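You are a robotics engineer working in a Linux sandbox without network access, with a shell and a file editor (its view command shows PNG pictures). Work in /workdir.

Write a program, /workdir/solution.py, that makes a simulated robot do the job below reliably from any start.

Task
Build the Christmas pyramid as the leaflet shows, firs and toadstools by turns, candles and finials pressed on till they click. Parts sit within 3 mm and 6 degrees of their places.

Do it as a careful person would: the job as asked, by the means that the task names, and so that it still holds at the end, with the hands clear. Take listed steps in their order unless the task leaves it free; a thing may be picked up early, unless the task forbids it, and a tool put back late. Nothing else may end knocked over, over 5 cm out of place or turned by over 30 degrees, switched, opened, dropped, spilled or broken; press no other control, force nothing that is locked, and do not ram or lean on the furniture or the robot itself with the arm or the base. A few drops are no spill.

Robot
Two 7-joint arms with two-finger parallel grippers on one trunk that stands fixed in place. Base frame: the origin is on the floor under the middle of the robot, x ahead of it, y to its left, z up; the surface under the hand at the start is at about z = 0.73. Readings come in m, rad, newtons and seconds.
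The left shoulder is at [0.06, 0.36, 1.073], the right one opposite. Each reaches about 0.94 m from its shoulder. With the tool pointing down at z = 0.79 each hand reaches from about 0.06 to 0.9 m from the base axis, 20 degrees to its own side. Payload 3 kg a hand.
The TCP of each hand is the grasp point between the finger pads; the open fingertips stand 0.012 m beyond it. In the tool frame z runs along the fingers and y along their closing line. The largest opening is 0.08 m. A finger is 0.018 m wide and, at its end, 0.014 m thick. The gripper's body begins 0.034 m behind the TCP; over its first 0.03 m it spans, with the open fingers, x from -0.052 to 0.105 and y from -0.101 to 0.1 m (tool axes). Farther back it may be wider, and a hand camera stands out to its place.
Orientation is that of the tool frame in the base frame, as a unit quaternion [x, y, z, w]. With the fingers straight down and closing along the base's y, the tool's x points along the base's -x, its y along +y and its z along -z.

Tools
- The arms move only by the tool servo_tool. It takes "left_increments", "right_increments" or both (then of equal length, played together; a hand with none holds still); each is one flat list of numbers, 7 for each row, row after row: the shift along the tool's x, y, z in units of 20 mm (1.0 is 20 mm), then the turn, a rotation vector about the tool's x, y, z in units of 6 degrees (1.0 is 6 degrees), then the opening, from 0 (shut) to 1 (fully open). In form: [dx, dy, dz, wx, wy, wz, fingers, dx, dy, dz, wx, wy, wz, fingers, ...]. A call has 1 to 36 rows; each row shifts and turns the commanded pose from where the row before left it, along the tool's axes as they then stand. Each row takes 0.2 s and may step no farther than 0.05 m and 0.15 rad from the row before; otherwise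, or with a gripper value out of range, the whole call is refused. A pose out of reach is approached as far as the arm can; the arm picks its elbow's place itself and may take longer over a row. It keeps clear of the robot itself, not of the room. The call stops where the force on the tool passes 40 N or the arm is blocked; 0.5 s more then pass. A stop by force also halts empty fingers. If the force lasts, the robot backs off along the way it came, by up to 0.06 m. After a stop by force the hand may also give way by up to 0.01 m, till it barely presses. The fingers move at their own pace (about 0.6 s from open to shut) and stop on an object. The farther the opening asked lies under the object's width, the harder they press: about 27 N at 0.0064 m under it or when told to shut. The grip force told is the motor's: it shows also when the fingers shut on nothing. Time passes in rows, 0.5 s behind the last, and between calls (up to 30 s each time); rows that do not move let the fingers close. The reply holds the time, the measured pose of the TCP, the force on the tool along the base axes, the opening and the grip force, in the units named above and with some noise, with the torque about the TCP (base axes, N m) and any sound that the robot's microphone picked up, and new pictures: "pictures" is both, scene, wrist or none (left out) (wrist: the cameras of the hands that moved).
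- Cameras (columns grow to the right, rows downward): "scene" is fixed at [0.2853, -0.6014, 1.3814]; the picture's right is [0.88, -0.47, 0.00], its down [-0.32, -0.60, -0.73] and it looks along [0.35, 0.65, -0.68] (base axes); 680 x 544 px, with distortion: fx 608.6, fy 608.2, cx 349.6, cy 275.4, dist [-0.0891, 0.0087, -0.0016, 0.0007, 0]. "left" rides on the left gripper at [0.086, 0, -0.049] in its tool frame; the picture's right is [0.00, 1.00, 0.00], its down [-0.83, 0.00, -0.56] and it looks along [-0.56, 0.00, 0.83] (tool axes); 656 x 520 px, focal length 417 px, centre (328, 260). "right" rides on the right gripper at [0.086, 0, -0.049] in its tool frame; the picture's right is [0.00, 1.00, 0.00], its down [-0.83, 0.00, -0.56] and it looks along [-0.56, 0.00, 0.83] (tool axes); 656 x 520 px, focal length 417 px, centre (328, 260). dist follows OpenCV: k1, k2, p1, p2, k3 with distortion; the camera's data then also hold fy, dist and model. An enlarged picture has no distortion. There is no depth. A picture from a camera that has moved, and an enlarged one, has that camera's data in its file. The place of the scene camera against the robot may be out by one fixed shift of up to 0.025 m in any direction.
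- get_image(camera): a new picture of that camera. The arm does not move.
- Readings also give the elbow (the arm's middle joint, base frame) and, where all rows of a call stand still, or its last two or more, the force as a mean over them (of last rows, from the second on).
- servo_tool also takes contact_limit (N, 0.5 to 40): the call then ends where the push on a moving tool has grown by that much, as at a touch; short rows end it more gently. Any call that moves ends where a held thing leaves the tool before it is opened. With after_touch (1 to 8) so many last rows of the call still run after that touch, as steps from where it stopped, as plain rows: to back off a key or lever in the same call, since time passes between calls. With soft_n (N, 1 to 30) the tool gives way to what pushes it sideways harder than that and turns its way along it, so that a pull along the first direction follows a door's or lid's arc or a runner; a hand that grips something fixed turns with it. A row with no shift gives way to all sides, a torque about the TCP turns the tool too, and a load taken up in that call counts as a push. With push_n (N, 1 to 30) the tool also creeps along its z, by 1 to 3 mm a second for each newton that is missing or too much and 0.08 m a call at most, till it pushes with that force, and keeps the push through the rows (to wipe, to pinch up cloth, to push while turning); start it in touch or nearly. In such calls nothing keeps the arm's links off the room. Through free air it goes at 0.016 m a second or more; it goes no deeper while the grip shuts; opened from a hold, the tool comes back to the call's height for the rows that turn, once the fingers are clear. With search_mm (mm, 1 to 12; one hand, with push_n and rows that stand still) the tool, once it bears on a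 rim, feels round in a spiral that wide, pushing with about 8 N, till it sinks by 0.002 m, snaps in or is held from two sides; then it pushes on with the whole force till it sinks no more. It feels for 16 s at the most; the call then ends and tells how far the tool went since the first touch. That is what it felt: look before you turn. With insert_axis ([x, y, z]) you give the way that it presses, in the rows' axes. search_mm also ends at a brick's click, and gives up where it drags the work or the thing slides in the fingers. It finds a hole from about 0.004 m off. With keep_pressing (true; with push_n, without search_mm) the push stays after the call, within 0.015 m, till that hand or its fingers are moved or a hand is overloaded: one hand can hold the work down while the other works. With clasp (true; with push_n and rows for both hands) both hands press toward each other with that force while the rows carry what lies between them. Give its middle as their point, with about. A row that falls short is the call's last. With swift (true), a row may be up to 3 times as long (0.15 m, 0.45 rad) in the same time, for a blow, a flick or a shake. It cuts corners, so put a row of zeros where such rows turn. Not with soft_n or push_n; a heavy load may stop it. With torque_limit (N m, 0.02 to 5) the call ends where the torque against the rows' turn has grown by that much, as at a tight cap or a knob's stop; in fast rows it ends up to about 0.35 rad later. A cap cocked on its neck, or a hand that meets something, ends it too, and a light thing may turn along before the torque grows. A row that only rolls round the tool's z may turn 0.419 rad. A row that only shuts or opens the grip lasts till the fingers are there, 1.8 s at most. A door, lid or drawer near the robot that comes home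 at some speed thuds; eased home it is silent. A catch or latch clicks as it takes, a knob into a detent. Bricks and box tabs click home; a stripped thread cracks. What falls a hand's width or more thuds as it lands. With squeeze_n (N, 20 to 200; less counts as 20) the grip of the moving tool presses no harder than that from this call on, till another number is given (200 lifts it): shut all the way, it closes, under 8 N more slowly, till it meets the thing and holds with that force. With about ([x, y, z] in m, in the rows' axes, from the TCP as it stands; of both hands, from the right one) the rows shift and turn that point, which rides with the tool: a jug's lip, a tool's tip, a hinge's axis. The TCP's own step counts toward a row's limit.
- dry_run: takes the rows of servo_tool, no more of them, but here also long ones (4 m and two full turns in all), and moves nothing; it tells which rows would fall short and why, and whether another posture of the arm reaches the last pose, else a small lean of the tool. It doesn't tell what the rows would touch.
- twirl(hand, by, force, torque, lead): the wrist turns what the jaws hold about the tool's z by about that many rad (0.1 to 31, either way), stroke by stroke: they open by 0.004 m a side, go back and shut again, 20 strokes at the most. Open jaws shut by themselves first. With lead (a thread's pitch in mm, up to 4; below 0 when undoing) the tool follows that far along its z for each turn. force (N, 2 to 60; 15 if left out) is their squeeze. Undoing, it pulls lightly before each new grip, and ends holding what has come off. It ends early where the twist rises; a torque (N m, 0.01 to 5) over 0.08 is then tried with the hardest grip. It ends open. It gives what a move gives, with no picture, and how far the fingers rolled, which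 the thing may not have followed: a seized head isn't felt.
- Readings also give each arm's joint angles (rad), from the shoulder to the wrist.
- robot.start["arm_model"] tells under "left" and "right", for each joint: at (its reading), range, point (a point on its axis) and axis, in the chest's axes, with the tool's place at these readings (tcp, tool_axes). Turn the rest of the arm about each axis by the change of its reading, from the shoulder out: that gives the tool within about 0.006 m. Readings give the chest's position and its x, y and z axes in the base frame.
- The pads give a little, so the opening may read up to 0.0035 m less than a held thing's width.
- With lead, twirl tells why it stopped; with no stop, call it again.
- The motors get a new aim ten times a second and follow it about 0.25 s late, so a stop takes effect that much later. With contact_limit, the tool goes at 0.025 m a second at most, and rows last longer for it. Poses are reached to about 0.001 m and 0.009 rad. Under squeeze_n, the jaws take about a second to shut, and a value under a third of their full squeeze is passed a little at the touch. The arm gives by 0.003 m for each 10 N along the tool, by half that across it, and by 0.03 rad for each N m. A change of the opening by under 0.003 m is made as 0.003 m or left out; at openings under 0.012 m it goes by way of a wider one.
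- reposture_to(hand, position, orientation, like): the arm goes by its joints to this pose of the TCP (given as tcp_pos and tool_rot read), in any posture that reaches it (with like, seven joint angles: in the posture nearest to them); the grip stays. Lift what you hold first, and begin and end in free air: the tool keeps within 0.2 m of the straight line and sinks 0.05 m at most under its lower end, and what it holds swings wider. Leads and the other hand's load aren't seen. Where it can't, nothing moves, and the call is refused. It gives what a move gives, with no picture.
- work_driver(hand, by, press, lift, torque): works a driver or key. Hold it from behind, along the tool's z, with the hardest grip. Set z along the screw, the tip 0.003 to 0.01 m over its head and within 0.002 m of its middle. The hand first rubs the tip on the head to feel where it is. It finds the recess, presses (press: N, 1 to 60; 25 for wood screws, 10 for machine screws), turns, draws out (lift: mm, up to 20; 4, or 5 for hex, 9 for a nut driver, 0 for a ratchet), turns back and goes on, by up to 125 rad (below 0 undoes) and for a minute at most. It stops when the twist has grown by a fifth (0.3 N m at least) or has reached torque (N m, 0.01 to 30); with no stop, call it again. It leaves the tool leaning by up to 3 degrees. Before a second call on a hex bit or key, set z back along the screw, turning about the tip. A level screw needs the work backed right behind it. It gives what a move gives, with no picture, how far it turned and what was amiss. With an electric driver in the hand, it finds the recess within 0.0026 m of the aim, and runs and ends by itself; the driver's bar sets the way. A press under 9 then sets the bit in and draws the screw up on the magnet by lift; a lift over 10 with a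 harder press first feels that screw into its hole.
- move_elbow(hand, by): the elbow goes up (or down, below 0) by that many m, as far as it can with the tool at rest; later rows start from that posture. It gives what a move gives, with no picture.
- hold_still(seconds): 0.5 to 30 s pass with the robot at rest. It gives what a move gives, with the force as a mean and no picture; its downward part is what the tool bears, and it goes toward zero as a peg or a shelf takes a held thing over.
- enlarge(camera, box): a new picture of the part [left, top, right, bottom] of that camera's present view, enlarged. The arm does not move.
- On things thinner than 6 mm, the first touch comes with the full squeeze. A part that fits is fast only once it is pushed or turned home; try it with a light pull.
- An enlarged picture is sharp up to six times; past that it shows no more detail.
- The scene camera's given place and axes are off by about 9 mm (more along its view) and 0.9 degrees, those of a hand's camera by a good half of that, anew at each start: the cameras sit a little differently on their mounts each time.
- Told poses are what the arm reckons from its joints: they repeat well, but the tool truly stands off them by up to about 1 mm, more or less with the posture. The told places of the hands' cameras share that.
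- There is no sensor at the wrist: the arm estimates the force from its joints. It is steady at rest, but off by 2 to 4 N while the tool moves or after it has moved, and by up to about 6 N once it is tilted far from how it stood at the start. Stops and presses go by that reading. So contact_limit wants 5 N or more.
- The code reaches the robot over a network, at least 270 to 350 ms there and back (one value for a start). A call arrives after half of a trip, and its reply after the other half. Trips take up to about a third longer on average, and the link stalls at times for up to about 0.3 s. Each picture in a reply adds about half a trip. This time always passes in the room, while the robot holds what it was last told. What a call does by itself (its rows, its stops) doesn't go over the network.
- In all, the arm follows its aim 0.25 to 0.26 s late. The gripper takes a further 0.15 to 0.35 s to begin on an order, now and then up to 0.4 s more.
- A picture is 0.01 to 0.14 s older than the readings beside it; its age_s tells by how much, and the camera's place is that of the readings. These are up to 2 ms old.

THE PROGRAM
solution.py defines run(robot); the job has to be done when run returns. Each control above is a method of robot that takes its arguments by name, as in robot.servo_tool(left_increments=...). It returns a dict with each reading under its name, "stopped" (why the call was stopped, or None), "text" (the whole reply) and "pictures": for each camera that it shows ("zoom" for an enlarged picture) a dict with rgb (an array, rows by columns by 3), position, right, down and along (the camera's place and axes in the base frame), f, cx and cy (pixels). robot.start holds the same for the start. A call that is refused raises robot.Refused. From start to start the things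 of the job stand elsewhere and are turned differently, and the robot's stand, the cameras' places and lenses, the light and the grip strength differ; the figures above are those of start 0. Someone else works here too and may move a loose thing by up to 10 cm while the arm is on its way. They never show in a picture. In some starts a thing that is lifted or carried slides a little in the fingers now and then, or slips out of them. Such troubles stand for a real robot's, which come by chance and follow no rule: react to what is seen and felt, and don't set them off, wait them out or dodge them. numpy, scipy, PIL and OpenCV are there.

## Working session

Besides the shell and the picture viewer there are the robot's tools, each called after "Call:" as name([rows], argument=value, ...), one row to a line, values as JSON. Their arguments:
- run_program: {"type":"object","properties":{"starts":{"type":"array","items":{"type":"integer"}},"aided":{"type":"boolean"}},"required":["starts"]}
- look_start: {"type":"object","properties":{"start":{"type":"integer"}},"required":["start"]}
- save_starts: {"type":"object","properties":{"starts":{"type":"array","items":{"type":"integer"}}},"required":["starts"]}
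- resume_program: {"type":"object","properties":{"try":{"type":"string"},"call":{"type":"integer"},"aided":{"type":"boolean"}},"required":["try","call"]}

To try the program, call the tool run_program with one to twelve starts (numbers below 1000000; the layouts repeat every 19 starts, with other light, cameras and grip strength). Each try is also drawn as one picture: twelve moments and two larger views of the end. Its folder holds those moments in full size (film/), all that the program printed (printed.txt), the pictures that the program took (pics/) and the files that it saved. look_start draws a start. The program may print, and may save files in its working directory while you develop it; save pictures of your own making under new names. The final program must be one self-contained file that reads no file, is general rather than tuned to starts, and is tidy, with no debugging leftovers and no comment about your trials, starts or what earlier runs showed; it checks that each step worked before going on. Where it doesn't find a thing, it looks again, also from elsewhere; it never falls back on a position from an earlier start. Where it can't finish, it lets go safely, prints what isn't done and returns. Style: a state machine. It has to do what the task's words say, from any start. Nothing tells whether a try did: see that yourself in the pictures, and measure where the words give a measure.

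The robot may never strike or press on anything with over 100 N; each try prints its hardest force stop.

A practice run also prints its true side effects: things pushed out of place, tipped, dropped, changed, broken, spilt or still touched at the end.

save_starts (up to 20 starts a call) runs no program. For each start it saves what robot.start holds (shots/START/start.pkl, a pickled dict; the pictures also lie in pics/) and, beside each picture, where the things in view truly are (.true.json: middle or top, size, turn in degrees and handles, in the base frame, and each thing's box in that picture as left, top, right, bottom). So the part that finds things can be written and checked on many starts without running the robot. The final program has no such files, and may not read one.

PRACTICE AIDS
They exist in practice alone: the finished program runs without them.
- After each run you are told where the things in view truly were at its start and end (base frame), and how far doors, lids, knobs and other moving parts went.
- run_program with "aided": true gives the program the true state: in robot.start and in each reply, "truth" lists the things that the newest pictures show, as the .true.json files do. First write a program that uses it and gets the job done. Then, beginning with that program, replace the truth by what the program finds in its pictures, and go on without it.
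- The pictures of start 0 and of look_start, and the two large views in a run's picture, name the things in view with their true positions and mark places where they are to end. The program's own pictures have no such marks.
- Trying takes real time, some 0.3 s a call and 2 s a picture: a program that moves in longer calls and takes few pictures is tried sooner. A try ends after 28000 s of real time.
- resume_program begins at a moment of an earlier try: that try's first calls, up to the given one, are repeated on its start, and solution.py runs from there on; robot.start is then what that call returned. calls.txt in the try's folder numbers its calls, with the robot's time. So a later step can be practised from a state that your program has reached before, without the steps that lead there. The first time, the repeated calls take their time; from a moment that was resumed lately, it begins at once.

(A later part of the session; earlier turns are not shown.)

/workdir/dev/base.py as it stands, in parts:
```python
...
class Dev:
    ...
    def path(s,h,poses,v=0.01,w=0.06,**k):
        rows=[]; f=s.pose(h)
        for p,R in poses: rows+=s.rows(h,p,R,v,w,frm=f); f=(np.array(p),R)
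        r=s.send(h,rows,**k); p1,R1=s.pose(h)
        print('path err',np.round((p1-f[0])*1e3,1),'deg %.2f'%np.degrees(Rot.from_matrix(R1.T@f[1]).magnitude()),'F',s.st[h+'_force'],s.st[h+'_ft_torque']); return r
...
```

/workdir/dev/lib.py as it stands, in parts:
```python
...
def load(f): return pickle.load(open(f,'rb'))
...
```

Call:
run_program(starts=[422,427,432,433,435,436])

```text
start 422: the program ran to its end; ended at 795 s after 331 calls; force stops 0; side effects: none; picture: runs/047_start422/film.png
truly, at the start (base frame, m): pyramid foot middle [0.8, 0.151, 0.752], turned 13.0 degrees; pyramid turntable middle [0.867, 0.369, 0.829], turned -166.0 degrees; little fir middle [0.83, 0.56, 0.758], turned -6.0 degrees; toadstool middle [0.739, 0.394, 0.761], turned 71.0 degrees; little fir middle [0.749, 0.448, 0.768], turned 144.0 degrees; toadstool middle [0.761, 0.327, 0.761], turned -90.0 degrees; cross beam middle [0.695, 0.401, 0.754], turned -90.0 degrees; turned pillar middle [0.76, -0.015, 0.814], turned -90.0 degrees; turned pillar middle [0.695, -0.015, 0.814], turned -90.0 degrees; vane wheel middle [0.853, -0.125, 0.774], turned -90.0 degrees; red finial middle [0.703, -0.112, 0.749], turned 33.0 degrees; red finial middle [0.694, -0.199, 0.749], turned 99.0 degrees; pyramid candle middle [0.741, -0.07, 0.775], turned -90.0 degrees; pyramid candle middle [0.741, -0.114, 0.775], turned -90.0 degrees; pyramid candle middle [0.741, -0.158, 0.775], turned -90.0 degrees; pyramid candle middle [0.741, -0.202, 0.775], turned -90.0 degrees
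truly, at the end (base frame, m): pyramid foot middle [0.74, 0.132, 0.752], turned -9.0 degrees; pyramid turntable middle [0.74, 0.132, 0.843], turned -106.0 degrees; little fir middle [0.71, 0.115, 0.81], turned 25.0 degrees; toadstool middle [0.723, 0.162, 0.804], turned 56.0 degrees; little fir middle [0.77, 0.149, 0.81], turned 144.0 degrees; toadstool middle [0.757, 0.102, 0.803], turned 17.0 degrees; cross beam middle [0.74, 0.132, 0.884], turned -9.0 degrees; turned pillar middle [0.669, 0.144, 0.828], turned -89.0 degrees; turned pillar middle [0.811, 0.12, 0.828], turned -59.0 degrees; vane wheel middle [0.74, 0.131, 0.94], turned -75.0 degrees; red finial middle [0.669, 0.144, 0.902], turned 160.0 degrees; red finial middle [0.811, 0.12, 0.902], turned -109.0 degrees; pyramid candle middle [0.696, 0.194, 0.791], turned -105.0 degrees; pyramid candle middle [0.802, 0.176, 0.791], turned -136.0 degrees; pyramid candle middle [0.785, 0.07, 0.791], turned -45.0 degrees; pyramid candle middle [0.678, 0.088, 0.791], turned -75.0 degrees
The foot is in place.
lift: the turntable has left the fingers
The turntable is in place.
The fir is in place.
The toadstool is in place.
The fir is in place.
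The toadstool is in place.
The pillar is in place.
The pillar is in place.
The candle is in place.
The candle is in place.
The candle is in place.
The candle is in place.
The beam is in place.
The finial is in place.
The finial is in place.
The vane wheel is in place.
The pyramid is built.

start 427: the program ran to its end; ended at 804 s after 334 calls; force stops 0; side effects: none; picture: runs/047_start427/film.png
truly, at the start (base frame, m): pyramid foot middle [0.717, 0.103, 0.752], turned -88.0 degrees; pyramid turntable middle [0.767, 0.374, 0.829], turned -90.0 degrees; little fir middle [0.648, 0.501, 0.758], turned -122.0 degrees; toadstool middle [0.67, 0.335, 0.761], turned -90.0 degrees; little fir middle [0.67, 0.385, 0.768], turned -90.0 degrees; toadstool middle [0.619, 0.197, 0.743], turned 11.0 degrees; cross beam middle [0.605, 0.36, 0.754], turned -90.0 degrees; turned pillar middle [0.659, -0.057, 0.814], turned -87.0 degrees; turned pillar middle [0.594, -0.06, 0.814], turned -87.0 degrees; vane wheel middle [0.759, -0.161, 0.774], turned -87.0 degrees; red finial middle [0.599, -0.16, 0.749], turned 119.0 degrees; red finial middle [0.58, -0.335, 0.739], turned -120.0 degrees; pyramid candle middle [0.643, -0.113, 0.775], turned -87.0 degrees; pyramid candle middle [0.646, -0.157, 0.775], turned -87.0 degrees; pyramid candle middle [0.649, -0.2, 0.775], turned -87.0 degrees; pyramid candle middle [0.651, -0.244, 0.775], turned -87.0 degrees
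truly, at the end (base frame, m): pyramid foot middle [0.727, 0.089, 0.752], turned -9.0 degrees; pyramid turntable middle [0.727, 0.088, 0.843], turned -34.0 degrees; little fir middle [0.761, 0.095, 0.81], turned -152.0 degrees; toadstool middle [0.733, 0.054, 0.803], turned -86.0 degrees; little fir middle [0.693, 0.081, 0.81], turned 28.0 degrees; toadstool middle [0.72, 0.122, 0.804], turned 36.0 degrees; cross beam middle [0.727, 0.089, 0.884], turned 171.0 degrees; turned pillar middle [0.798, 0.078, 0.829], turned 18.0 degrees; turned pillar middle [0.656, 0.1, 0.828], turned -72.0 degrees; vane wheel middle [0.727, 0.088, 0.94], turned -56.0 degrees; red finial middle [0.656, 0.1, 0.902], turned 153.0 degrees; red finial middle [0.798, 0.078, 0.902], turned -94.0 degrees; pyramid candle middle [0.682, 0.15, 0.791], turned -115.0 degrees; pyramid candle middle [0.789, 0.134, 0.791], turned -116.0 degrees; pyramid candle middle [0.772, 0.027, 0.791], turned -102.0 degrees; pyramid candle middle [0.666, 0.043, 0.791], turned -70.0 degrees
The foot is in place.
The turntable is in place.
The fir is in place.
approach: the toadstool is not where it was
The toadstool is in place.
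The fir is in place.
The toadstool is in place.
The pillar is in place.
The pillar is in place.
The candle is in place.
The candle is in place.
The candle is in place.
The candle is in place.
approach: the candle lies 6 mm and 3 degrees off
The beam is in place.
The finial is in place.
The finial is in place.
The vane wheel is in place.
The pyramid is built.

start 432: the program ran to its end; ended at 694 s after 293 calls; force stops 0; side effects: none; picture: runs/047_start432/film.png
truly, at the start (base frame, m): pyramid foot middle [0.74, 0.155, 0.752], turned -90.0 degrees; pyramid turntable middle [0.792, 0.342, 0.829], turned -45.0 degrees; little fir middle [0.743, 0.593, 0.739], turned -14.0 degrees; toadstool middle [0.67, 0.385, 0.761], turned -90.0 degrees; little fir middle [0.674, 0.495, 0.768], turned 136.0 degrees; toadstool middle [0.652, 0.299, 0.761], turned -149.0 degrees; cross beam middle [0.605, 0.41, 0.754], turned -90.0 degrees; turned pillar middle [0.667, -0.019, 0.814], turned -92.0 degrees; turned pillar middle [0.602, -0.017, 0.814], turned -92.0 degrees; vane wheel middle [0.757, -0.132, 0.774], turned -92.0 degrees; red finial middle [0.584, -0.102, 0.749], turned 138.0 degrees; red finial middle [0.594, -0.285, 0.739], turned -132.0 degrees; pyramid candle middle [0.647, -0.074, 0.775], turned -92.0 degrees; pyramid candle middle [0.645, -0.118, 0.775], turned -92.0 degrees; pyramid candle middle [0.644, -0.162, 0.775], turned -92.0 degrees; pyramid candle middle [0.643, -0.206, 0.775], turned -92.0 degrees
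truly, at the end (base frame, m): pyramid foot middle [0.641, 0.131, 0.752], turned 170.0 degrees; pyramid turntable middle [0.641, 0.131, 0.843], turned -104.0 degrees; little fir middle [0.611, 0.113, 0.81], turned -18.0 degrees; toadstool middle [0.623, 0.16, 0.803], turned -15.0 degrees; little fir middle [0.671, 0.148, 0.81], turned 79.0 degrees; toadstool middle [0.659, 0.101, 0.804], turned 108.0 degrees; cross beam middle [0.641, 0.131, 0.884], turned -10.0 degrees; turned pillar middle [0.712, 0.118, 0.829], turned -47.0 degrees; turned pillar middle [0.57, 0.144, 0.829], turned -77.0 degrees; vane wheel middle [0.641, 0.131, 0.94], turned -62.0 degrees; red finial middle [0.712, 0.118, 0.902], turned 74.0 degrees; red finial middle [0.571, 0.144, 0.902], turned 173.0 degrees; pyramid candle middle [0.597, 0.193, 0.791], turned -88.0 degrees; pyramid candle middle [0.704, 0.175, 0.791], turned -123.0 degrees; pyramid candle middle [0.685, 0.068, 0.791], turned -32.0 degrees; pyramid candle middle [0.578, 0.087, 0.791], turned -77.0 degrees
The foot is in place.
The turntable is in place.
The fir is in place.
The toadstool is in place.
The fir is in place.
The toadstool is in place.
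The pillar is in place.
The pillar is in place.
The candle is in place.
The candle is in place.
The candle is in place.
The candle is in place.
The beam is in place.
The finial is in place.
The finial is in place.
The vane wheel is in place.
The pyramid is built.

start 433: the program ran to its end; ended at 826 s after 344 calls; force stops 0; side effects: none; picture: runs/047_start433/film.png
truly, at the start (base frame, m): pyramid foot middle [0.753, 0.07, 0.752], turned -6.0 degrees; pyramid turntable middle [0.793, 0.28, 0.829], turned -56.0 degrees; little fir middle [0.653, 0.397, 0.768], turned -129.0 degrees; toadstool middle [0.627, 0.255, 0.761], turned -86.0 degrees; little fir middle [0.661, 0.339, 0.768], turned -91.0 degrees; toadstool middle [0.597, 0.178, 0.743], turned -13.0 degrees; cross beam middle [0.803, 0.388, 0.746], turned 177.0 degrees; turned pillar middle [0.666, -0.107, 0.814], turned -89.0 degrees; turned pillar middle [0.601, -0.109, 0.814], turned -89.0 degrees; vane wheel middle [0.762, -0.215, 0.774], turned -89.0 degrees; red finial middle [0.538, -0.199, 0.739], turned 117.0 degrees; red finial middle [0.581, -0.299, 0.749], turned 123.0 degrees; pyramid candle middle [0.648, -0.163, 0.775], turned -89.0 degrees; pyramid candle middle [0.649, -0.207, 0.775], turned -89.0 degrees; pyramid candle middle [0.651, -0.251, 0.775], turned -89.0 degrees; pyramid candle middle [0.652, -0.295, 0.775], turned -89.0 degrees
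truly, at the end (base frame, m): pyramid foot middle [0.64, 0.042, 0.752], turned -10.0 degrees; pyramid turntable middle [0.64, 0.042, 0.843], turned -15.0 degrees; little fir middle [0.622, 0.072, 0.81], turned -71.0 degrees; toadstool middle [0.609, 0.025, 0.804], turned 108.0 degrees; little fir middle [0.657, 0.012, 0.81], turned 134.0 degrees; toadstool middle [0.669, 0.059, 0.803], turned -102.0 degrees; cross beam middle [0.64, 0.042, 0.884], turned 170.0 degrees; turned pillar middle [0.711, 0.03, 0.829], turned -74.0 degrees; turned pillar middle [0.569, 0.054, 0.829], turned -74.0 degrees; vane wheel middle [0.64, 0.043, 0.94], turned -58.0 degrees; red finial middle [0.711, 0.03, 0.902], turned 115.0 degrees; red finial middle [0.569, 0.054, 0.902], turned 163.0 degrees; pyramid candle middle [0.596, 0.104, 0.791], turned -60.0 degrees; pyramid candle middle [0.702, 0.086, 0.791], turned -149.0 degrees; pyramid candle middle [0.577, -0.002, 0.791], turned -74.0 degrees; pyramid candle middle [0.684, -0.021, 0.791], turned -29.0 degrees
The foot is in place.
The turntable is in place.
The fir is in place.
The toadstool is in place.
The fir is in place.
approach: the toadstool lies 4 mm and 14 degrees off
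aim: as the toadstool sits in the fingers, the hand cannot bring it home
The toadstool is in place.
The pillar is in place.
The pillar is in place.
The candle is in place.
The candle is in place.
The candle is in place.
The candle is in place.
The beam is in place.
The finial is in place.
The finial is in place.
The vane wheel is in place.
The pyramid is built.

start 435: the program ran to its end; ended at 781 s after 331 calls; force stops 0; side effects: none; picture: runs/047_start435/film.png
truly, at the start (base frame, m): pyramid foot middle [0.752, -0.004, 0.752], turned -86.0 degrees; pyramid turntable middle [0.775, 0.251, 0.829], turned -25.0 degrees; little fir middle [0.738, 0.424, 0.739], turned 14.0 degrees; toadstool middle [0.655, 0.237, 0.761], turned -90.0 degrees; little fir middle [0.638, 0.298, 0.768], turned 59.0 degrees; toadstool middle [0.732, 0.126, 0.743], turned 3.0 degrees; cross beam middle [0.59, 0.263, 0.754], turned -90.0 degrees; turned pillar middle [0.694, -0.165, 0.814], turned -87.0 degrees; turned pillar middle [0.629, -0.169, 0.814], turned -87.0 degrees; vane wheel middle [0.793, -0.27, 0.774], turned -87.0 degrees; red finial middle [0.63, -0.291, 0.749], turned 108.0 degrees; red finial middle [0.596, -0.428, 0.739], turned -126.0 degrees; pyramid candle middle [0.678, -0.221, 0.775], turned -87.0 degrees; pyramid candle middle [0.681, -0.265, 0.775], turned -87.0 degrees; pyramid candle middle [0.683, -0.309, 0.775], turned -87.0 degrees; pyramid candle middle [0.686, -0.353, 0.775], turned -87.0 degrees
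truly, at the end (base frame, m): pyramid foot middle [0.641, -0.02, 0.752], turned 170.0 degrees; pyramid turntable middle [0.641, -0.02, 0.843], turned 2.0 degrees; little fir middle [0.666, -0.044, 0.81], turned -43.0 degrees; toadstool middle [0.617, -0.046, 0.804], turned -106.0 degrees; little fir middle [0.615, 0.003, 0.81], turned 162.0 degrees; toadstool middle [0.664, 0.005, 0.803], turned -12.0 degrees; cross beam middle [0.641, -0.02, 0.884], turned 170.0 degrees; turned pillar middle [0.712, -0.033, 0.828], turned -72.0 degrees; turned pillar middle [0.57, -0.008, 0.828], turned -87.0 degrees; vane wheel middle [0.641, -0.02, 0.94], turned -71.0 degrees; red finial middle [0.712, -0.033, 0.902], turned -102.0 degrees; red finial middle [0.57, -0.008, 0.902], turned 152.0 degrees; pyramid candle middle [0.597, 0.042, 0.791], turned -57.0 degrees; pyramid candle middle [0.704, 0.024, 0.791], turned -177.0 degrees; pyramid candle middle [0.685, -0.083, 0.791], turned -26.0 degrees; pyramid candle middle [0.579, -0.064, 0.791], turned -71.0 degrees
The foot is in place.
The turntable is in place.
The fir is in place.
The toadstool is in place.
The fir is in place.
The toadstool is in place.
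The pillar is in place.
The pillar is in place.
The candle is in place.
The candle is in place.
The candle is in place.
The candle is in place.
The beam is in place.
The finial is in place.
The finial is in place.
The vane wheel is in place.
The pyramid is built.

start 436: the program ran to its end; ended at 766 s after 330 calls; force stops 0; side effects: none; picture: runs/047_start436/film.png
truly, at the start (base frame, m): pyramid foot middle [0.713, 0.109, 0.752], turned 172.0 degrees; pyramid turntable middle [0.755, 0.355, 0.829], turned -145.0 degrees; little fir middle [0.694, 0.52, 0.739], turned -175.0 degrees; toadstool middle [0.62, 0.335, 0.761], turned -90.0 degrees; little fir middle [0.62, 0.385, 0.768], turned -90.0 degrees; toadstool middle [0.62, 0.285, 0.761], turned -90.0 degrees; cross beam middle [0.543, 0.302, 0.753], turned 71.0 degrees; turned pillar middle [0.61, -0.065, 0.814], turned -90.0 degrees; turned pillar middle [0.545, -0.065, 0.814], turned -90.0 degrees; vane wheel middle [0.703, -0.175, 0.774], turned -90.0 degrees; red finial middle [0.53, -0.12, 0.749], turned 178.0 degrees; red finial middle [0.563, -0.306, 0.739], turned 155.0 degrees; pyramid candle middle [0.591, -0.12, 0.775], turned -90.0 degrees; pyramid candle middle [0.591, -0.164, 0.775], turned -90.0 degrees; pyramid candle middle [0.591, -0.208, 0.775], turned -90.0 degrees; pyramid candle middle [0.591, -0.252, 0.775], turned -90.0 degrees
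truly, at the end (base frame, m): pyramid foot middle [0.59, 0.09, 0.752], turned 170.0 degrees; pyramid turntable middle [0.59, 0.091, 0.843], turned -176.0 degrees; little fir middle [0.567, 0.065, 0.81], turned 92.0 degrees; toadstool middle [0.564, 0.113, 0.804], turned 1.0 degrees; little fir middle [0.613, 0.117, 0.81], turned -92.0 degrees; toadstool middle [0.616, 0.068, 0.803], turned 165.0 degrees; cross beam middle [0.59, 0.091, 0.884], turned -10.0 degrees; turned pillar middle [0.661, 0.078, 0.829], turned -64.0 degrees; turned pillar middle [0.519, 0.103, 0.829], turned -90.0 degrees; vane wheel middle [0.59, 0.091, 0.94], turned -79.0 degrees; red finial middle [0.519, 0.103, 0.902], turned 109.0 degrees; red finial middle [0.661, 0.078, 0.902], turned -87.0 degrees; pyramid candle middle [0.546, 0.153, 0.791], turned -43.0 degrees; pyramid candle middle [0.653, 0.134, 0.791], turned -120.0 degrees; pyramid candle middle [0.528, 0.047, 0.791], turned -120.0 degrees; pyramid candle middle [0.634, 0.028, 0.791], turned -17.0 degrees
lift: the foot has left the fingers
The foot is in place.
The turntable is in place.
The fir is in place.
The toadstool is in place.
The fir is in place.
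The toadstool is in place.
The pillar is in place.
The pillar is in place.
The candle is in place.
The candle is in place.
The candle is in place.
The candle is in place.
approach: the beam lies 7 mm and 7 degrees off
The beam is in place.
The finial is in place.
The finial is in place.
check: the vane wheel shows 2.5 mm and 0.2 degrees off
The pyramid is built.
```

Call:
run_program(starts=[434,5007,71244,90200,123451,776998])

```text
start 434: the program ran to its end; ended at 727 s after 299 calls; force stops 0; side effects: none; picture: runs/048_start434/film.png
truly, at the start (base frame, m): pyramid foot middle [0.811, 0.041, 0.752], turned -95.0 degrees; pyramid turntable middle [0.843, 0.312, 0.829], turned 61.0 degrees; little fir middle [0.784, 0.459, 0.758], turned 108.0 degrees; toadstool middle [0.716, 0.274, 0.761], turned -86.0 degrees; little fir middle [0.685, 0.398, 0.768], turned 30.0 degrees; toadstool middle [0.763, 0.196, 0.761], turned 162.0 degrees; cross beam middle [0.667, 0.268, 0.754], turned -90.0 degrees; turned pillar middle [0.719, -0.121, 0.814], turned -93.0 degrees; turned pillar middle [0.654, -0.118, 0.814], turned -93.0 degrees; vane wheel middle [0.807, -0.235, 0.774], turned -93.0 degrees; red finial middle [0.6, -0.169, 0.739], turned 116.0 degrees; red finial middle [0.633, -0.297, 0.749], turned -91.0 degrees; pyramid candle middle [0.697, -0.175, 0.775], turned -93.0 degrees; pyramid candle middle [0.695, -0.219, 0.775], turned -93.0 degrees; pyramid candle middle [0.693, -0.263, 0.775], turned -93.0 degrees; pyramid candle middle [0.691, -0.307, 0.775], turned -93.0 degrees
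truly, at the end (base frame, m): pyramid foot middle [0.693, 0.031, 0.752], turned 167.0 degrees; pyramid turntable middle [0.693, 0.031, 0.843], turned -151.0 degrees; little fir middle [0.684, -0.003, 0.81], turned -102.0 degrees; toadstool middle [0.66, 0.04, 0.804], turned 33.0 degrees; little fir middle [0.702, 0.064, 0.81], turned 103.0 degrees; toadstool middle [0.727, 0.021, 0.803], turned 56.0 degrees; cross beam middle [0.693, 0.031, 0.884], turned -13.0 degrees; turned pillar middle [0.763, 0.015, 0.829], turned -108.0 degrees; turned pillar middle [0.623, 0.047, 0.829], turned -93.0 degrees; vane wheel middle [0.693, 0.03, 0.94], turned -62.0 degrees; red finial middle [0.623, 0.047, 0.902], turned 65.0 degrees; red finial middle [0.763, 0.015, 0.902], turned -102.0 degrees; pyramid candle middle [0.758, 0.072, 0.791], turned -123.0 degrees; pyramid candle middle [0.652, 0.096, 0.791], turned -157.0 degrees; pyramid candle middle [0.628, -0.01, 0.791], turned -107.0 degrees; pyramid candle middle [0.733, -0.034, 0.791], turned -86.0 degrees
The foot is in place.
The turntable is in place.
The fir is in place.
The toadstool is in place.
The fir is in place.
The toadstool is in place.
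The pillar is in place.
The pillar is in place.
The candle is in place.
The candle is in place.
The candle is in place.
The candle is in place.
The beam is in place.
The finial is in place.
The finial is in place.
The vane wheel is in place.
The pyramid is built.

start 5007: the program ran to its end; ended at 806 s after 327 calls; force stops 0; side effects: none; picture: runs/048_start5007/film.png
truly, at the start (base frame, m): pyramid foot middle [0.767, 0.141, 0.752], turned -91.0 degrees; pyramid turntable middle [0.868, 0.396, 0.829], turned 50.0 degrees; little fir middle [0.671, 0.486, 0.768], turned -126.0 degrees; toadstool middle [0.71, 0.377, 0.761], turned 125.0 degrees; little fir middle [0.72, 0.435, 0.768], turned -90.0 degrees; toadstool middle [0.832, 0.273, 0.743], turned 177.0 degrees; cross beam middle [0.653, 0.363, 0.754], turned -96.0 degrees; turned pillar middle [0.71, -0.006, 0.814], turned -90.0 degrees; turned pillar middle [0.645, -0.006, 0.814], turned -90.0 degrees; vane wheel middle [0.802, -0.117, 0.774], turned -90.0 degrees; red finial middle [0.63, -0.057, 0.749], turned -149.0 degrees; red finial middle [0.622, -0.201, 0.749], turned -75.0 degrees; pyramid candle middle [0.691, -0.061, 0.775], turned -90.0 degrees; pyramid candle middle [0.69, -0.105, 0.775], turned -90.0 degrees; pyramid candle middle [0.69, -0.149, 0.775], turned -90.0 degrees; pyramid candle middle [0.69, -0.193, 0.775], turned -90.0 degrees
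truly, at the end (base frame, m): pyramid foot middle [0.685, 0.141, 0.752], turned -6.0 degrees; pyramid turntable middle [0.685, 0.141, 0.843], turned 99.0 degrees; little fir middle [0.656, 0.162, 0.81], turned -76.0 degrees; toadstool middle [0.664, 0.113, 0.803], turned 9.0 degrees; little fir middle [0.713, 0.121, 0.81], turned 14.0 degrees; toadstool middle [0.705, 0.169, 0.804], turned 116.0 degrees; cross beam middle [0.685, 0.141, 0.884], turned -6.0 degrees; turned pillar middle [0.757, 0.133, 0.828], turned -1.0 degrees; turned pillar middle [0.613, 0.149, 0.828], turned -60.0 degrees; vane wheel middle [0.685, 0.141, 0.94], turned -60.0 degrees; red finial middle [0.613, 0.149, 0.902], turned 148.0 degrees; red finial middle [0.757, 0.133, 0.902], turned -124.0 degrees; pyramid candle middle [0.745, 0.189, 0.791], turned -150.0 degrees; pyramid candle middle [0.637, 0.201, 0.791], turned -89.0 degrees; pyramid candle middle [0.733, 0.082, 0.791], turned -47.0 degrees; pyramid candle middle [0.625, 0.093, 0.791], turned -63.0 degrees
The foot is in place.
The turntable is in place.
The fir is in place.
The toadstool is in place.
The fir is in place.
The toadstool is in place.
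The pillar is in place.
The pillar is in place.
The candle is in place.
The candle is in place.
The candle is in place.
The candle is in place.
The beam is in place.
The finial is in place.
The finial is in place.
The vane wheel is in place.
The pyramid is built.

start 71244: the program ran to its end; ended at 821 s after 344 calls; force stops 0; side effects: none; picture: runs/048_start71244/film.png
truly, at the start (base frame, m): pyramid foot middle [0.737, 0.055, 0.752], turned -91.0 degrees; pyramid turntable middle [0.796, 0.239, 0.829], turned 76.0 degrees; little fir middle [0.658, 0.482, 0.739], turned 141.0 degrees; toadstool middle [0.653, 0.286, 0.761], turned -92.0 degrees; little fir middle [0.646, 0.358, 0.768], turned -148.0 degrees; toadstool middle [0.703, 0.252, 0.761], turned -69.0 degrees; cross beam middle [0.545, 0.2, 0.742], turned -65.0 degrees; turned pillar middle [0.687, -0.117, 0.814], turned -94.0 degrees; turned pillar middle [0.622, -0.112, 0.814], turned -94.0 degrees; vane wheel middle [0.771, -0.234, 0.774], turned -94.0 degrees; red finial middle [0.634, -0.166, 0.749], turned 12.0 degrees; red finial middle [0.608, -0.321, 0.749], turned -29.0 degrees; pyramid candle middle [0.664, -0.17, 0.775], turned -94.0 degrees; pyramid candle middle [0.66, -0.214, 0.775], turned -94.0 degrees; pyramid candle middle [0.657, -0.258, 0.775], turned -94.0 degrees; pyramid candle middle [0.654, -0.302, 0.775], turned -94.0 degrees
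truly, at the end (base frame, m): pyramid foot middle [0.68, 0.03, 0.752], turned -10.0 degrees; pyramid turntable middle [0.68, 0.03, 0.843], turned -46.0 degrees; little fir middle [0.645, 0.031, 0.81], turned -175.0 degrees; toadstool middle [0.681, 0.065, 0.803], turned -63.0 degrees; little fir middle [0.714, 0.029, 0.81], turned 135.0 degrees; toadstool middle [0.679, -0.004, 0.803], turned -114.0 degrees; cross beam middle [0.68, 0.03, 0.884], turned 170.0 degrees; turned pillar middle [0.609, 0.043, 0.829], turned -78.0 degrees; turned pillar middle [0.751, 0.017, 0.829], turned -113.0 degrees; vane wheel middle [0.68, 0.03, 0.94], turned -82.0 degrees; red finial middle [0.609, 0.043, 0.902], turned 160.0 degrees; red finial middle [0.751, 0.017, 0.902], turned -100.0 degrees; pyramid candle middle [0.636, 0.093, 0.791], turned -94.0 degrees; pyramid candle middle [0.742, 0.074, 0.791], turned -110.0 degrees; pyramid candle middle [0.723, -0.033, 0.791], turned -19.0 degrees; pyramid candle middle [0.617, -0.013, 0.791], turned -66.0 degrees
The foot is in place.
The turntable is in place.
The fir is in place.
The toadstool is in place.
The fir is in place.
The toadstool is in place.
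The pillar is in place.
The pillar is in place.
The candle is in place.
The candle is in place.
The candle is in place.
The candle is in place.
The beam is in place.
The finial is in place.
The finial is in place.
lift: the vane wheel has left the fingers
The vane wheel is in place.
The pyramid is built.

start 90200: the program ran to its end; ended at 824 s after 342 calls; force stops 0; side effects: none; picture: runs/048_start90200/film.png
truly, at the start (base frame, m): pyramid foot middle [0.753, 0.056, 0.752], turned -86.0 degrees; pyramid turntable middle [0.808, 0.313, 0.829], turned 78.0 degrees; little fir middle [0.708, 0.435, 0.758], turned 130.0 degrees; toadstool middle [0.69, 0.23, 0.761], turned -61.0 degrees; little fir middle [0.67, 0.335, 0.768], turned -90.0 degrees; toadstool middle [0.832, 0.173, 0.743], turned -132.0 degrees; cross beam middle [0.572, 0.197, 0.746], turned 82.0 degrees; turned pillar middle [0.665, -0.116, 0.814], turned -87.0 degrees; turned pillar middle [0.6, -0.119, 0.814], turned -87.0 degrees; vane wheel middle [0.763, -0.221, 0.774], turned -87.0 degrees; red finial middle [0.534, -0.236, 0.739], turned -40.0 degrees; red finial middle [0.61, -0.355, 0.739], turned -119.0 degrees; pyramid candle middle [0.649, -0.172, 0.775], turned -87.0 degrees; pyramid candle middle [0.651, -0.216, 0.775], turned -87.0 degrees; pyramid candle middle [0.653, -0.26, 0.775], turned -87.0 degrees; pyramid candle middle [0.655, -0.304, 0.775], turned -87.0 degrees
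truly, at the end (base frame, m): pyramid foot middle [0.682, 0.034, 0.752], turned -15.0 degrees; pyramid turntable middle [0.682, 0.034, 0.843], turned -142.0 degrees; little fir middle [0.686, 0.069, 0.81], turned 174.0 degrees; toadstool middle [0.717, 0.03, 0.803], turned -147.0 degrees; little fir middle [0.678, -0.001, 0.81], turned 124.0 degrees; toadstool middle [0.647, 0.038, 0.804], turned -51.0 degrees; cross beam middle [0.682, 0.034, 0.884], turned 165.0 degrees; turned pillar middle [0.612, 0.053, 0.828], turned -88.0 degrees; turned pillar middle [0.751, 0.015, 0.828], turned -88.0 degrees; vane wheel middle [0.683, 0.034, 0.94], turned -57.0 degrees; red finial middle [0.751, 0.015, 0.902], turned 31.0 degrees; red finial middle [0.612, 0.053, 0.902], turned -67.0 degrees; pyramid candle middle [0.748, 0.072, 0.791], turned -102.0 degrees; pyramid candle middle [0.644, 0.101, 0.791], turned -88.0 degrees; pyramid candle middle [0.72, -0.032, 0.791], turned -73.0 degrees; pyramid candle middle [0.615, -0.004, 0.791], turned -43.0 degrees
The foot is in place.
The turntable is in place.
The fir is in place.
The toadstool is in place.
The fir is in place.
The toadstool is in place.
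The pillar is in place.
The pillar is in place.
The candle is in place.
The candle is in place.
The candle is in place.
The candle is in place.
approach: the beam lies 8 mm and 6 degrees off
The beam is in place.
The finial is in place.
The finial is in place.
The vane wheel is in place.
The pyramid is built.

start 123451: the program ran to its end; ended at 756 s after 315 calls; force stops 0; side effects: none; picture: runs/048_start123451/film.png
truly, at the start (base frame, m): pyramid foot middle [0.797, 0.141, 0.752], turned -96.0 degrees; pyramid turntable middle [0.843, 0.341, 0.829], turned -56.0 degrees; little fir middle [0.655, 0.551, 0.758], turned -164.0 degrees; toadstool middle [0.72, 0.385, 0.761], turned -90.0 degrees; little fir middle [0.72, 0.435, 0.768], turned -90.0 degrees; toadstool middle [0.684, 0.27, 0.743], turned -175.0 degrees; cross beam middle [0.655, 0.41, 0.754], turned -90.0 degrees; turned pillar middle [0.71, -0.015, 0.814], turned -90.0 degrees; turned pillar middle [0.645, -0.015, 0.814], turned -90.0 degrees; vane wheel middle [0.803, -0.125, 0.774], turned -90.0 degrees; red finial middle [0.627, -0.102, 0.749], turned 175.0 degrees; red finial middle [0.642, -0.18, 0.751], turned -90.0 degrees; pyramid candle middle [0.691, -0.07, 0.775], turned -90.0 degrees; pyramid candle middle [0.691, -0.114, 0.775], turned -90.0 degrees; pyramid candle middle [0.691, -0.158, 0.775], turned -90.0 degrees; pyramid candle middle [0.691, -0.202, 0.775], turned -90.0 degrees
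truly, at the end (base frame, m): pyramid foot middle [0.689, 0.129, 0.752], turned -9.0 degrees; pyramid turntable middle [0.688, 0.129, 0.843], turned -41.0 degrees; little fir middle [0.723, 0.131, 0.81], turned 165.0 degrees; toadstool middle [0.691, 0.094, 0.803], turned 90.0 degrees; little fir middle [0.654, 0.126, 0.81], turned -29.0 degrees; toadstool middle [0.686, 0.163, 0.804], turned 161.0 degrees; cross beam middle [0.688, 0.129, 0.884], turned 171.0 degrees; turned pillar middle [0.76, 0.118, 0.828], turned 0.0 degrees; turned pillar middle [0.618, 0.14, 0.828], turned -75.0 degrees; vane wheel middle [0.689, 0.129, 0.94], turned -90.0 degrees; red finial middle [0.76, 0.118, 0.902], turned -96.0 degrees; red finial middle [0.618, 0.14, 0.902], turned 20.0 degrees; pyramid candle middle [0.643, 0.191, 0.791], turned -88.0 degrees; pyramid candle middle [0.75, 0.174, 0.791], turned -120.0 degrees; pyramid candle middle [0.734, 0.068, 0.791], turned -28.0 degrees; pyramid candle middle [0.627, 0.084, 0.791], turned -62.0 degrees
The foot is in place.
The turntable is in place.
The fir is in place.
The toadstool is in place.
The fir is in place.
The toadstool is in place.
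The pillar is in place.
The pillar is in place.
The candle is in place.
The candle is in place.
The candle is in place.
The candle is in place.
approach: the candle lies 6 mm and 3 degrees off
The beam is in place.
The finial is in place.
The finial is in place.
The vane wheel is in place.
The pyramid is built.

start 776998: the program ran to its end; ended at 939 s after 381 calls; force stops 0; side effects: none; picture: runs/048_start776998/film.png
truly, at the start (base frame, m): pyramid foot middle [0.723, 0.121, 0.752], turned -87.0 degrees; pyramid turntable middle [0.82, 0.405, 0.829], turned 95.0 degrees; little fir middle [0.746, 0.499, 0.758], turned 177.0 degrees; toadstool middle [0.72, 0.293, 0.761], turned -176.0 degrees; little fir middle [0.67, 0.385, 0.768], turned -90.0 degrees; toadstool middle [0.789, 0.254, 0.761], turned 157.0 degrees; cross beam middle [0.608, 0.375, 0.754], turned 93.0 degrees; turned pillar middle [0.656, -0.058, 0.814], turned -92.0 degrees; turned pillar middle [0.591, -0.056, 0.814], turned -92.0 degrees; vane wheel middle [0.746, -0.171, 0.774], turned -92.0 degrees; red finial middle [0.597, -0.106, 0.749], turned -88.0 degrees; red finial middle [0.578, -0.322, 0.739], turned -40.0 degrees; pyramid candle middle [0.636, -0.113, 0.775], turned -92.0 degrees; pyramid candle middle [0.635, -0.157, 0.775], turned -92.0 degrees; pyramid candle middle [0.634, -0.201, 0.775], turned -92.0 degrees; pyramid candle middle [0.632, -0.245, 0.775], turned -92.0 degrees
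truly, at the end (base frame, m): pyramid foot middle [0.64, 0.091, 0.752], turned -10.0 degrees; pyramid turntable middle [0.64, 0.091, 0.843], turned 152.0 degrees; little fir middle [0.649, 0.058, 0.81], turned -110.0 degrees; toadstool middle [0.673, 0.101, 0.803], turned -11.0 degrees; little fir middle [0.63, 0.124, 0.81], turned -64.0 degrees; toadstool middle [0.606, 0.081, 0.804], turned -71.0 degrees; cross beam middle [0.64, 0.091, 0.884], turned 170.0 degrees; turned pillar middle [0.711, 0.079, 0.829], turned -92.0 degrees; turned pillar middle [0.569, 0.104, 0.829], turned -91.0 degrees; vane wheel middle [0.641, 0.091, 0.94], turned -62.0 degrees; red finial middle [0.569, 0.104, 0.902], turned -137.0 degrees; red finial middle [0.711, 0.079, 0.902], turned -75.0 degrees; pyramid candle middle [0.596, 0.153, 0.791], turned -45.0 degrees; pyramid candle middle [0.702, 0.135, 0.791], turned -134.0 degrees; pyramid candle middle [0.577, 0.047, 0.791], turned -123.0 degrees; pyramid candle middle [0.684, 0.028, 0.791], turned -18.0 degrees
The foot is in place.
The turntable is in place.
The fir is in place.
The toadstool is in place.
The fir is in place.
The toadstool is in place.
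The pillar is in place.
The pillar is in place.
The candle is in place.
The candle is in place.
The candle is in place.
The candle is in place.
aim: the left arm was stopped: stopped in row 7 (left hand): the force on the tool changed by as much as was asked; the commanded pose now lies on the row's line, as far along as the tool got
aim: the left arm was stopped: stopped in row 4 (left hand): the force on the tool changed by as much as was asked; the commanded pose now lies on the row's line, as far along as the tool got
choose: no way is free to move the beam
The beam is in place.
approach: the finial lies 3 mm and 14 degrees off
approach: the finial lies 2 mm and 18 degrees off
The finial is in place.
approach: the finial lies 28 mm and 172 degrees off
approach: the finial lies 18 mm and 178 degrees off
The finial is in place.
The vane wheel is in place.
The pyramid is built.
```

```bash
cd /workdir; python3 - <<'E'
import glob,json,os
for f in sorted(glob.glob('runs/048_start776998/pics/*.json'))[62:]:
    d=json.load(open(f)); print(os.path.basename(f)[:-5],[round(x*1000) for x in d['position']],end='; ')
E
```

```text
253_left [503, 250, 1076]; 256_left [432, 54, 1076]; 261_left [606, 400, 911]; 267_left [614, 95, 1042]; 268_left [620, 96, 1021]; 269_left [615, 95, 1000]; 271_left [615, 96, 1042]; 277_left [688, 82, 1004]; 278_left [693, 82, 984]; 279_left [689, 82, 980]; 281_left [689, 82, 1006]; 285_left [545, 204, 1078]; 287_left [493, 92, 1078]; 290_left [527, -4, 1078]; 299_left [561, 682, 1043]; 301_left [514, 580, 1042]; 304_left [545, 496, 1042]; 306_left [503, 252, 1075]; 309_left [431, 56, 1075]; 312_left [621, 562, 893]; 318_left [614, 97, 1042]; 319_left [613, 94, 1022]; 321_left [615, 95, 992]; 324_left [615, 95, 1041]; 329_right [505, -331, 860]; 331_right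 [502, -346, 852]; 334_right [499, -320, 850]; 342_right [727, 22, 867]; 343_right [722, 37, 829]; 350_right [723, 37, 853]; 355_right [599, -199, 854]; 358_right [510, -204, 1042]; 360_right [464, -104, 1042]; 362_right [494, -19, 1042]; 367_left [588, -10, 851]; 372_right [511, -206, 1042]; 374_right [463, -107, 1042]; 376_right [494, -22, 1041]; 383_left [585, -4, 842]; 386_left [571, -3, 838]; 393_right [598, -195, 859]; 400_right [514, 117, 1040]; 401_right [517, 116, 1006]; 407_right [516, 117, 1034]; 411_right [685, -232, 888]; 417_right [616, 6, 1053]; 418_right [617, 7, 1025]; 421_right [616, 8, 1052]; 424_right [471, -77, 1054]; 428_right [409, 152, 1054]; 
```

```bash
cd /workdir; cat > dev/pics.py <<'E'
import sys,glob,cv2,numpy as np
r=sys.argv[1]; ims=[]
for n in sys.argv[2:]:
    im=cv2.imread(glob.glob('/workdir/runs/%s/pics/%03d_*.png'%(r,int(n)))[0]); cv2.putText(im,n,(5,25),0,0.8,(0,255,255),2); ims.append(im)
ims+=[ims[0]*0]*(-len(ims)%3)
cv2.imwrite('/workdir/view/a.png',np.vstack([np.hstack(ims[i:i+3]) for i in range(0,len(ims),3)]))
E
python3 dev/pics.py 048_start776998 267 268 269 277 278 279 318 319 321
```

```text
(no output)
```

View /workdir/view/a.png

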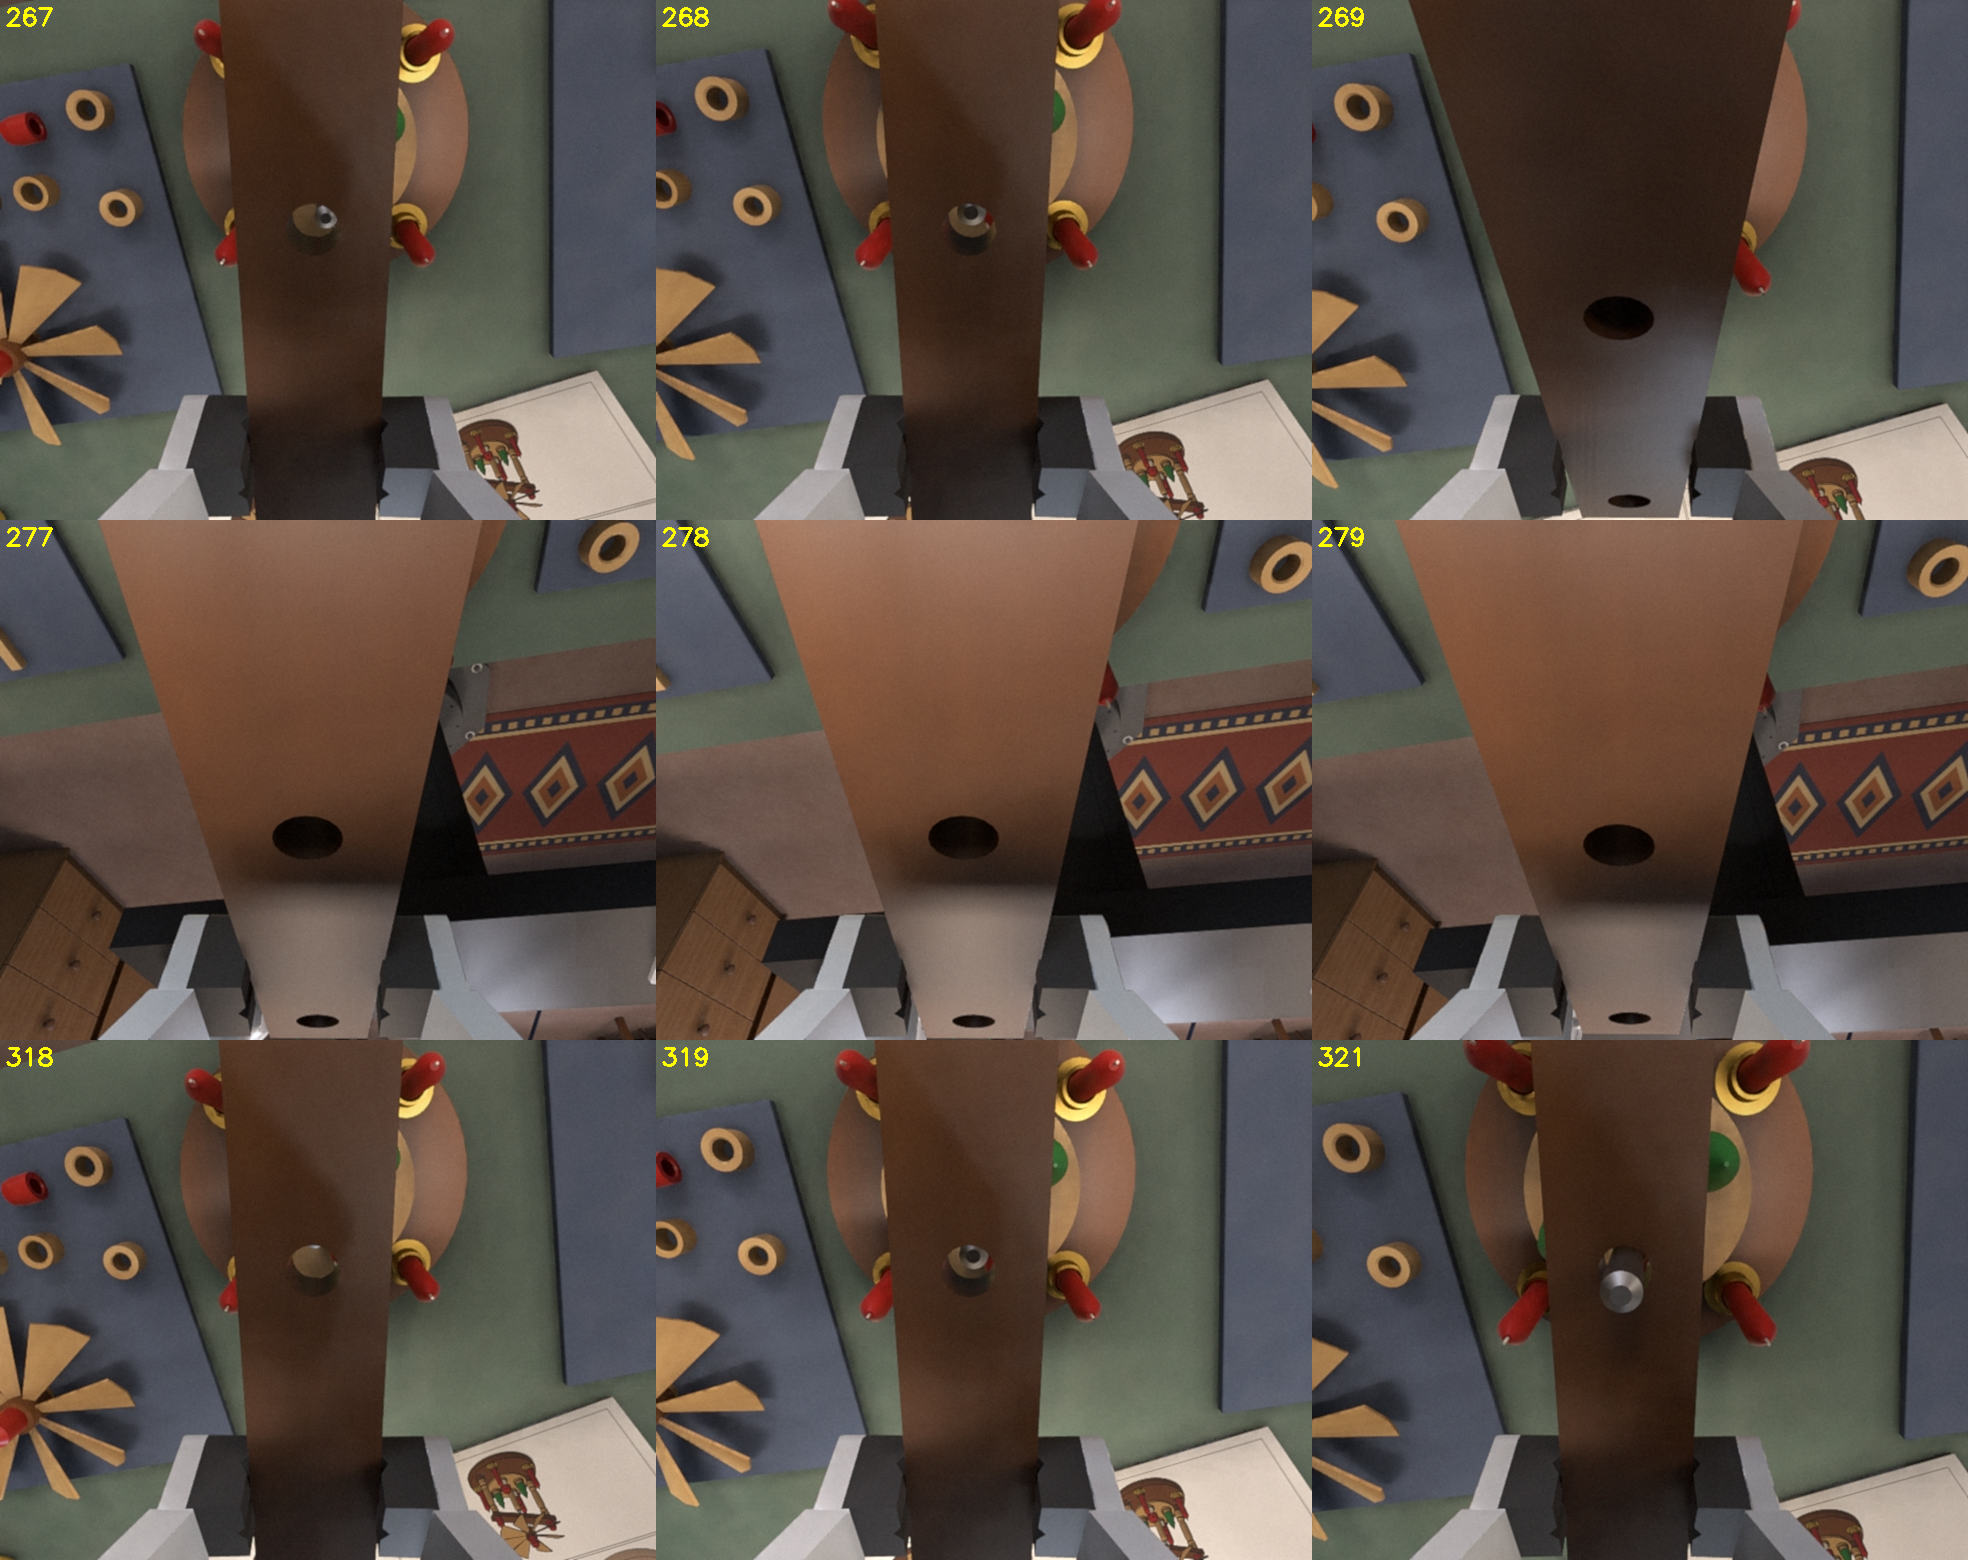

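```bash
cd /workdir; python3 dev/pics.py 048_start776998 355 367 383 386 393 400; python3 - <<'E'
import cv2
im=cv2.imread('/workdir/view/a.png'); cv2.imwrite('/workdir/view/a.png',cv2.resize(im,None,fx=.8,fy=.8,interpolation=cv2.INTER_AREA))
E
grep -h SWAY runs/03[89]*/log.txt runs/040*/log.txt | cut -c1-120
```

```text
    SWAY True [0.5 6.4 0. ] [(array([0., 6.]), 2)]
    SWAY True [ 0.1 -0.5  0. ] [(array([ 2., -2.]), 0)]
    SWAY True [ 0.7 -0.6  0. ] [(array([-2.,  0.]), 0)]
    SWAY True [0.4 0.3 0. ] [(array([0., 0.]), 0)]
    SWAY True [ 0.9 -0.4  0. ] [(array([ 0., -2.]), 0)]
    SWAY True [ 0.4 -0.2  0. ] [(array([0., 0.]), 0)]
    SWAY True [-0.2 -0.2  0. ] [(array([0., 0.]), 0)]
    SWAY True [0.4 0.1 0. ] [(array([0., 0.]), 0)]
    SWAY True [ 1.  -0.7  0. ] [(array([0., 0.]), 0)]
    SWAY True [ 0.8 -0.2  0. ] [(array([0., 0.]), 0)]
    SWAY True [0.1 0.4 0. ] [(array([0., 0.]), 0)]
    SWAY True [-1.2 -0.5  0. ] [(array([0., 0.]), 0)]
```

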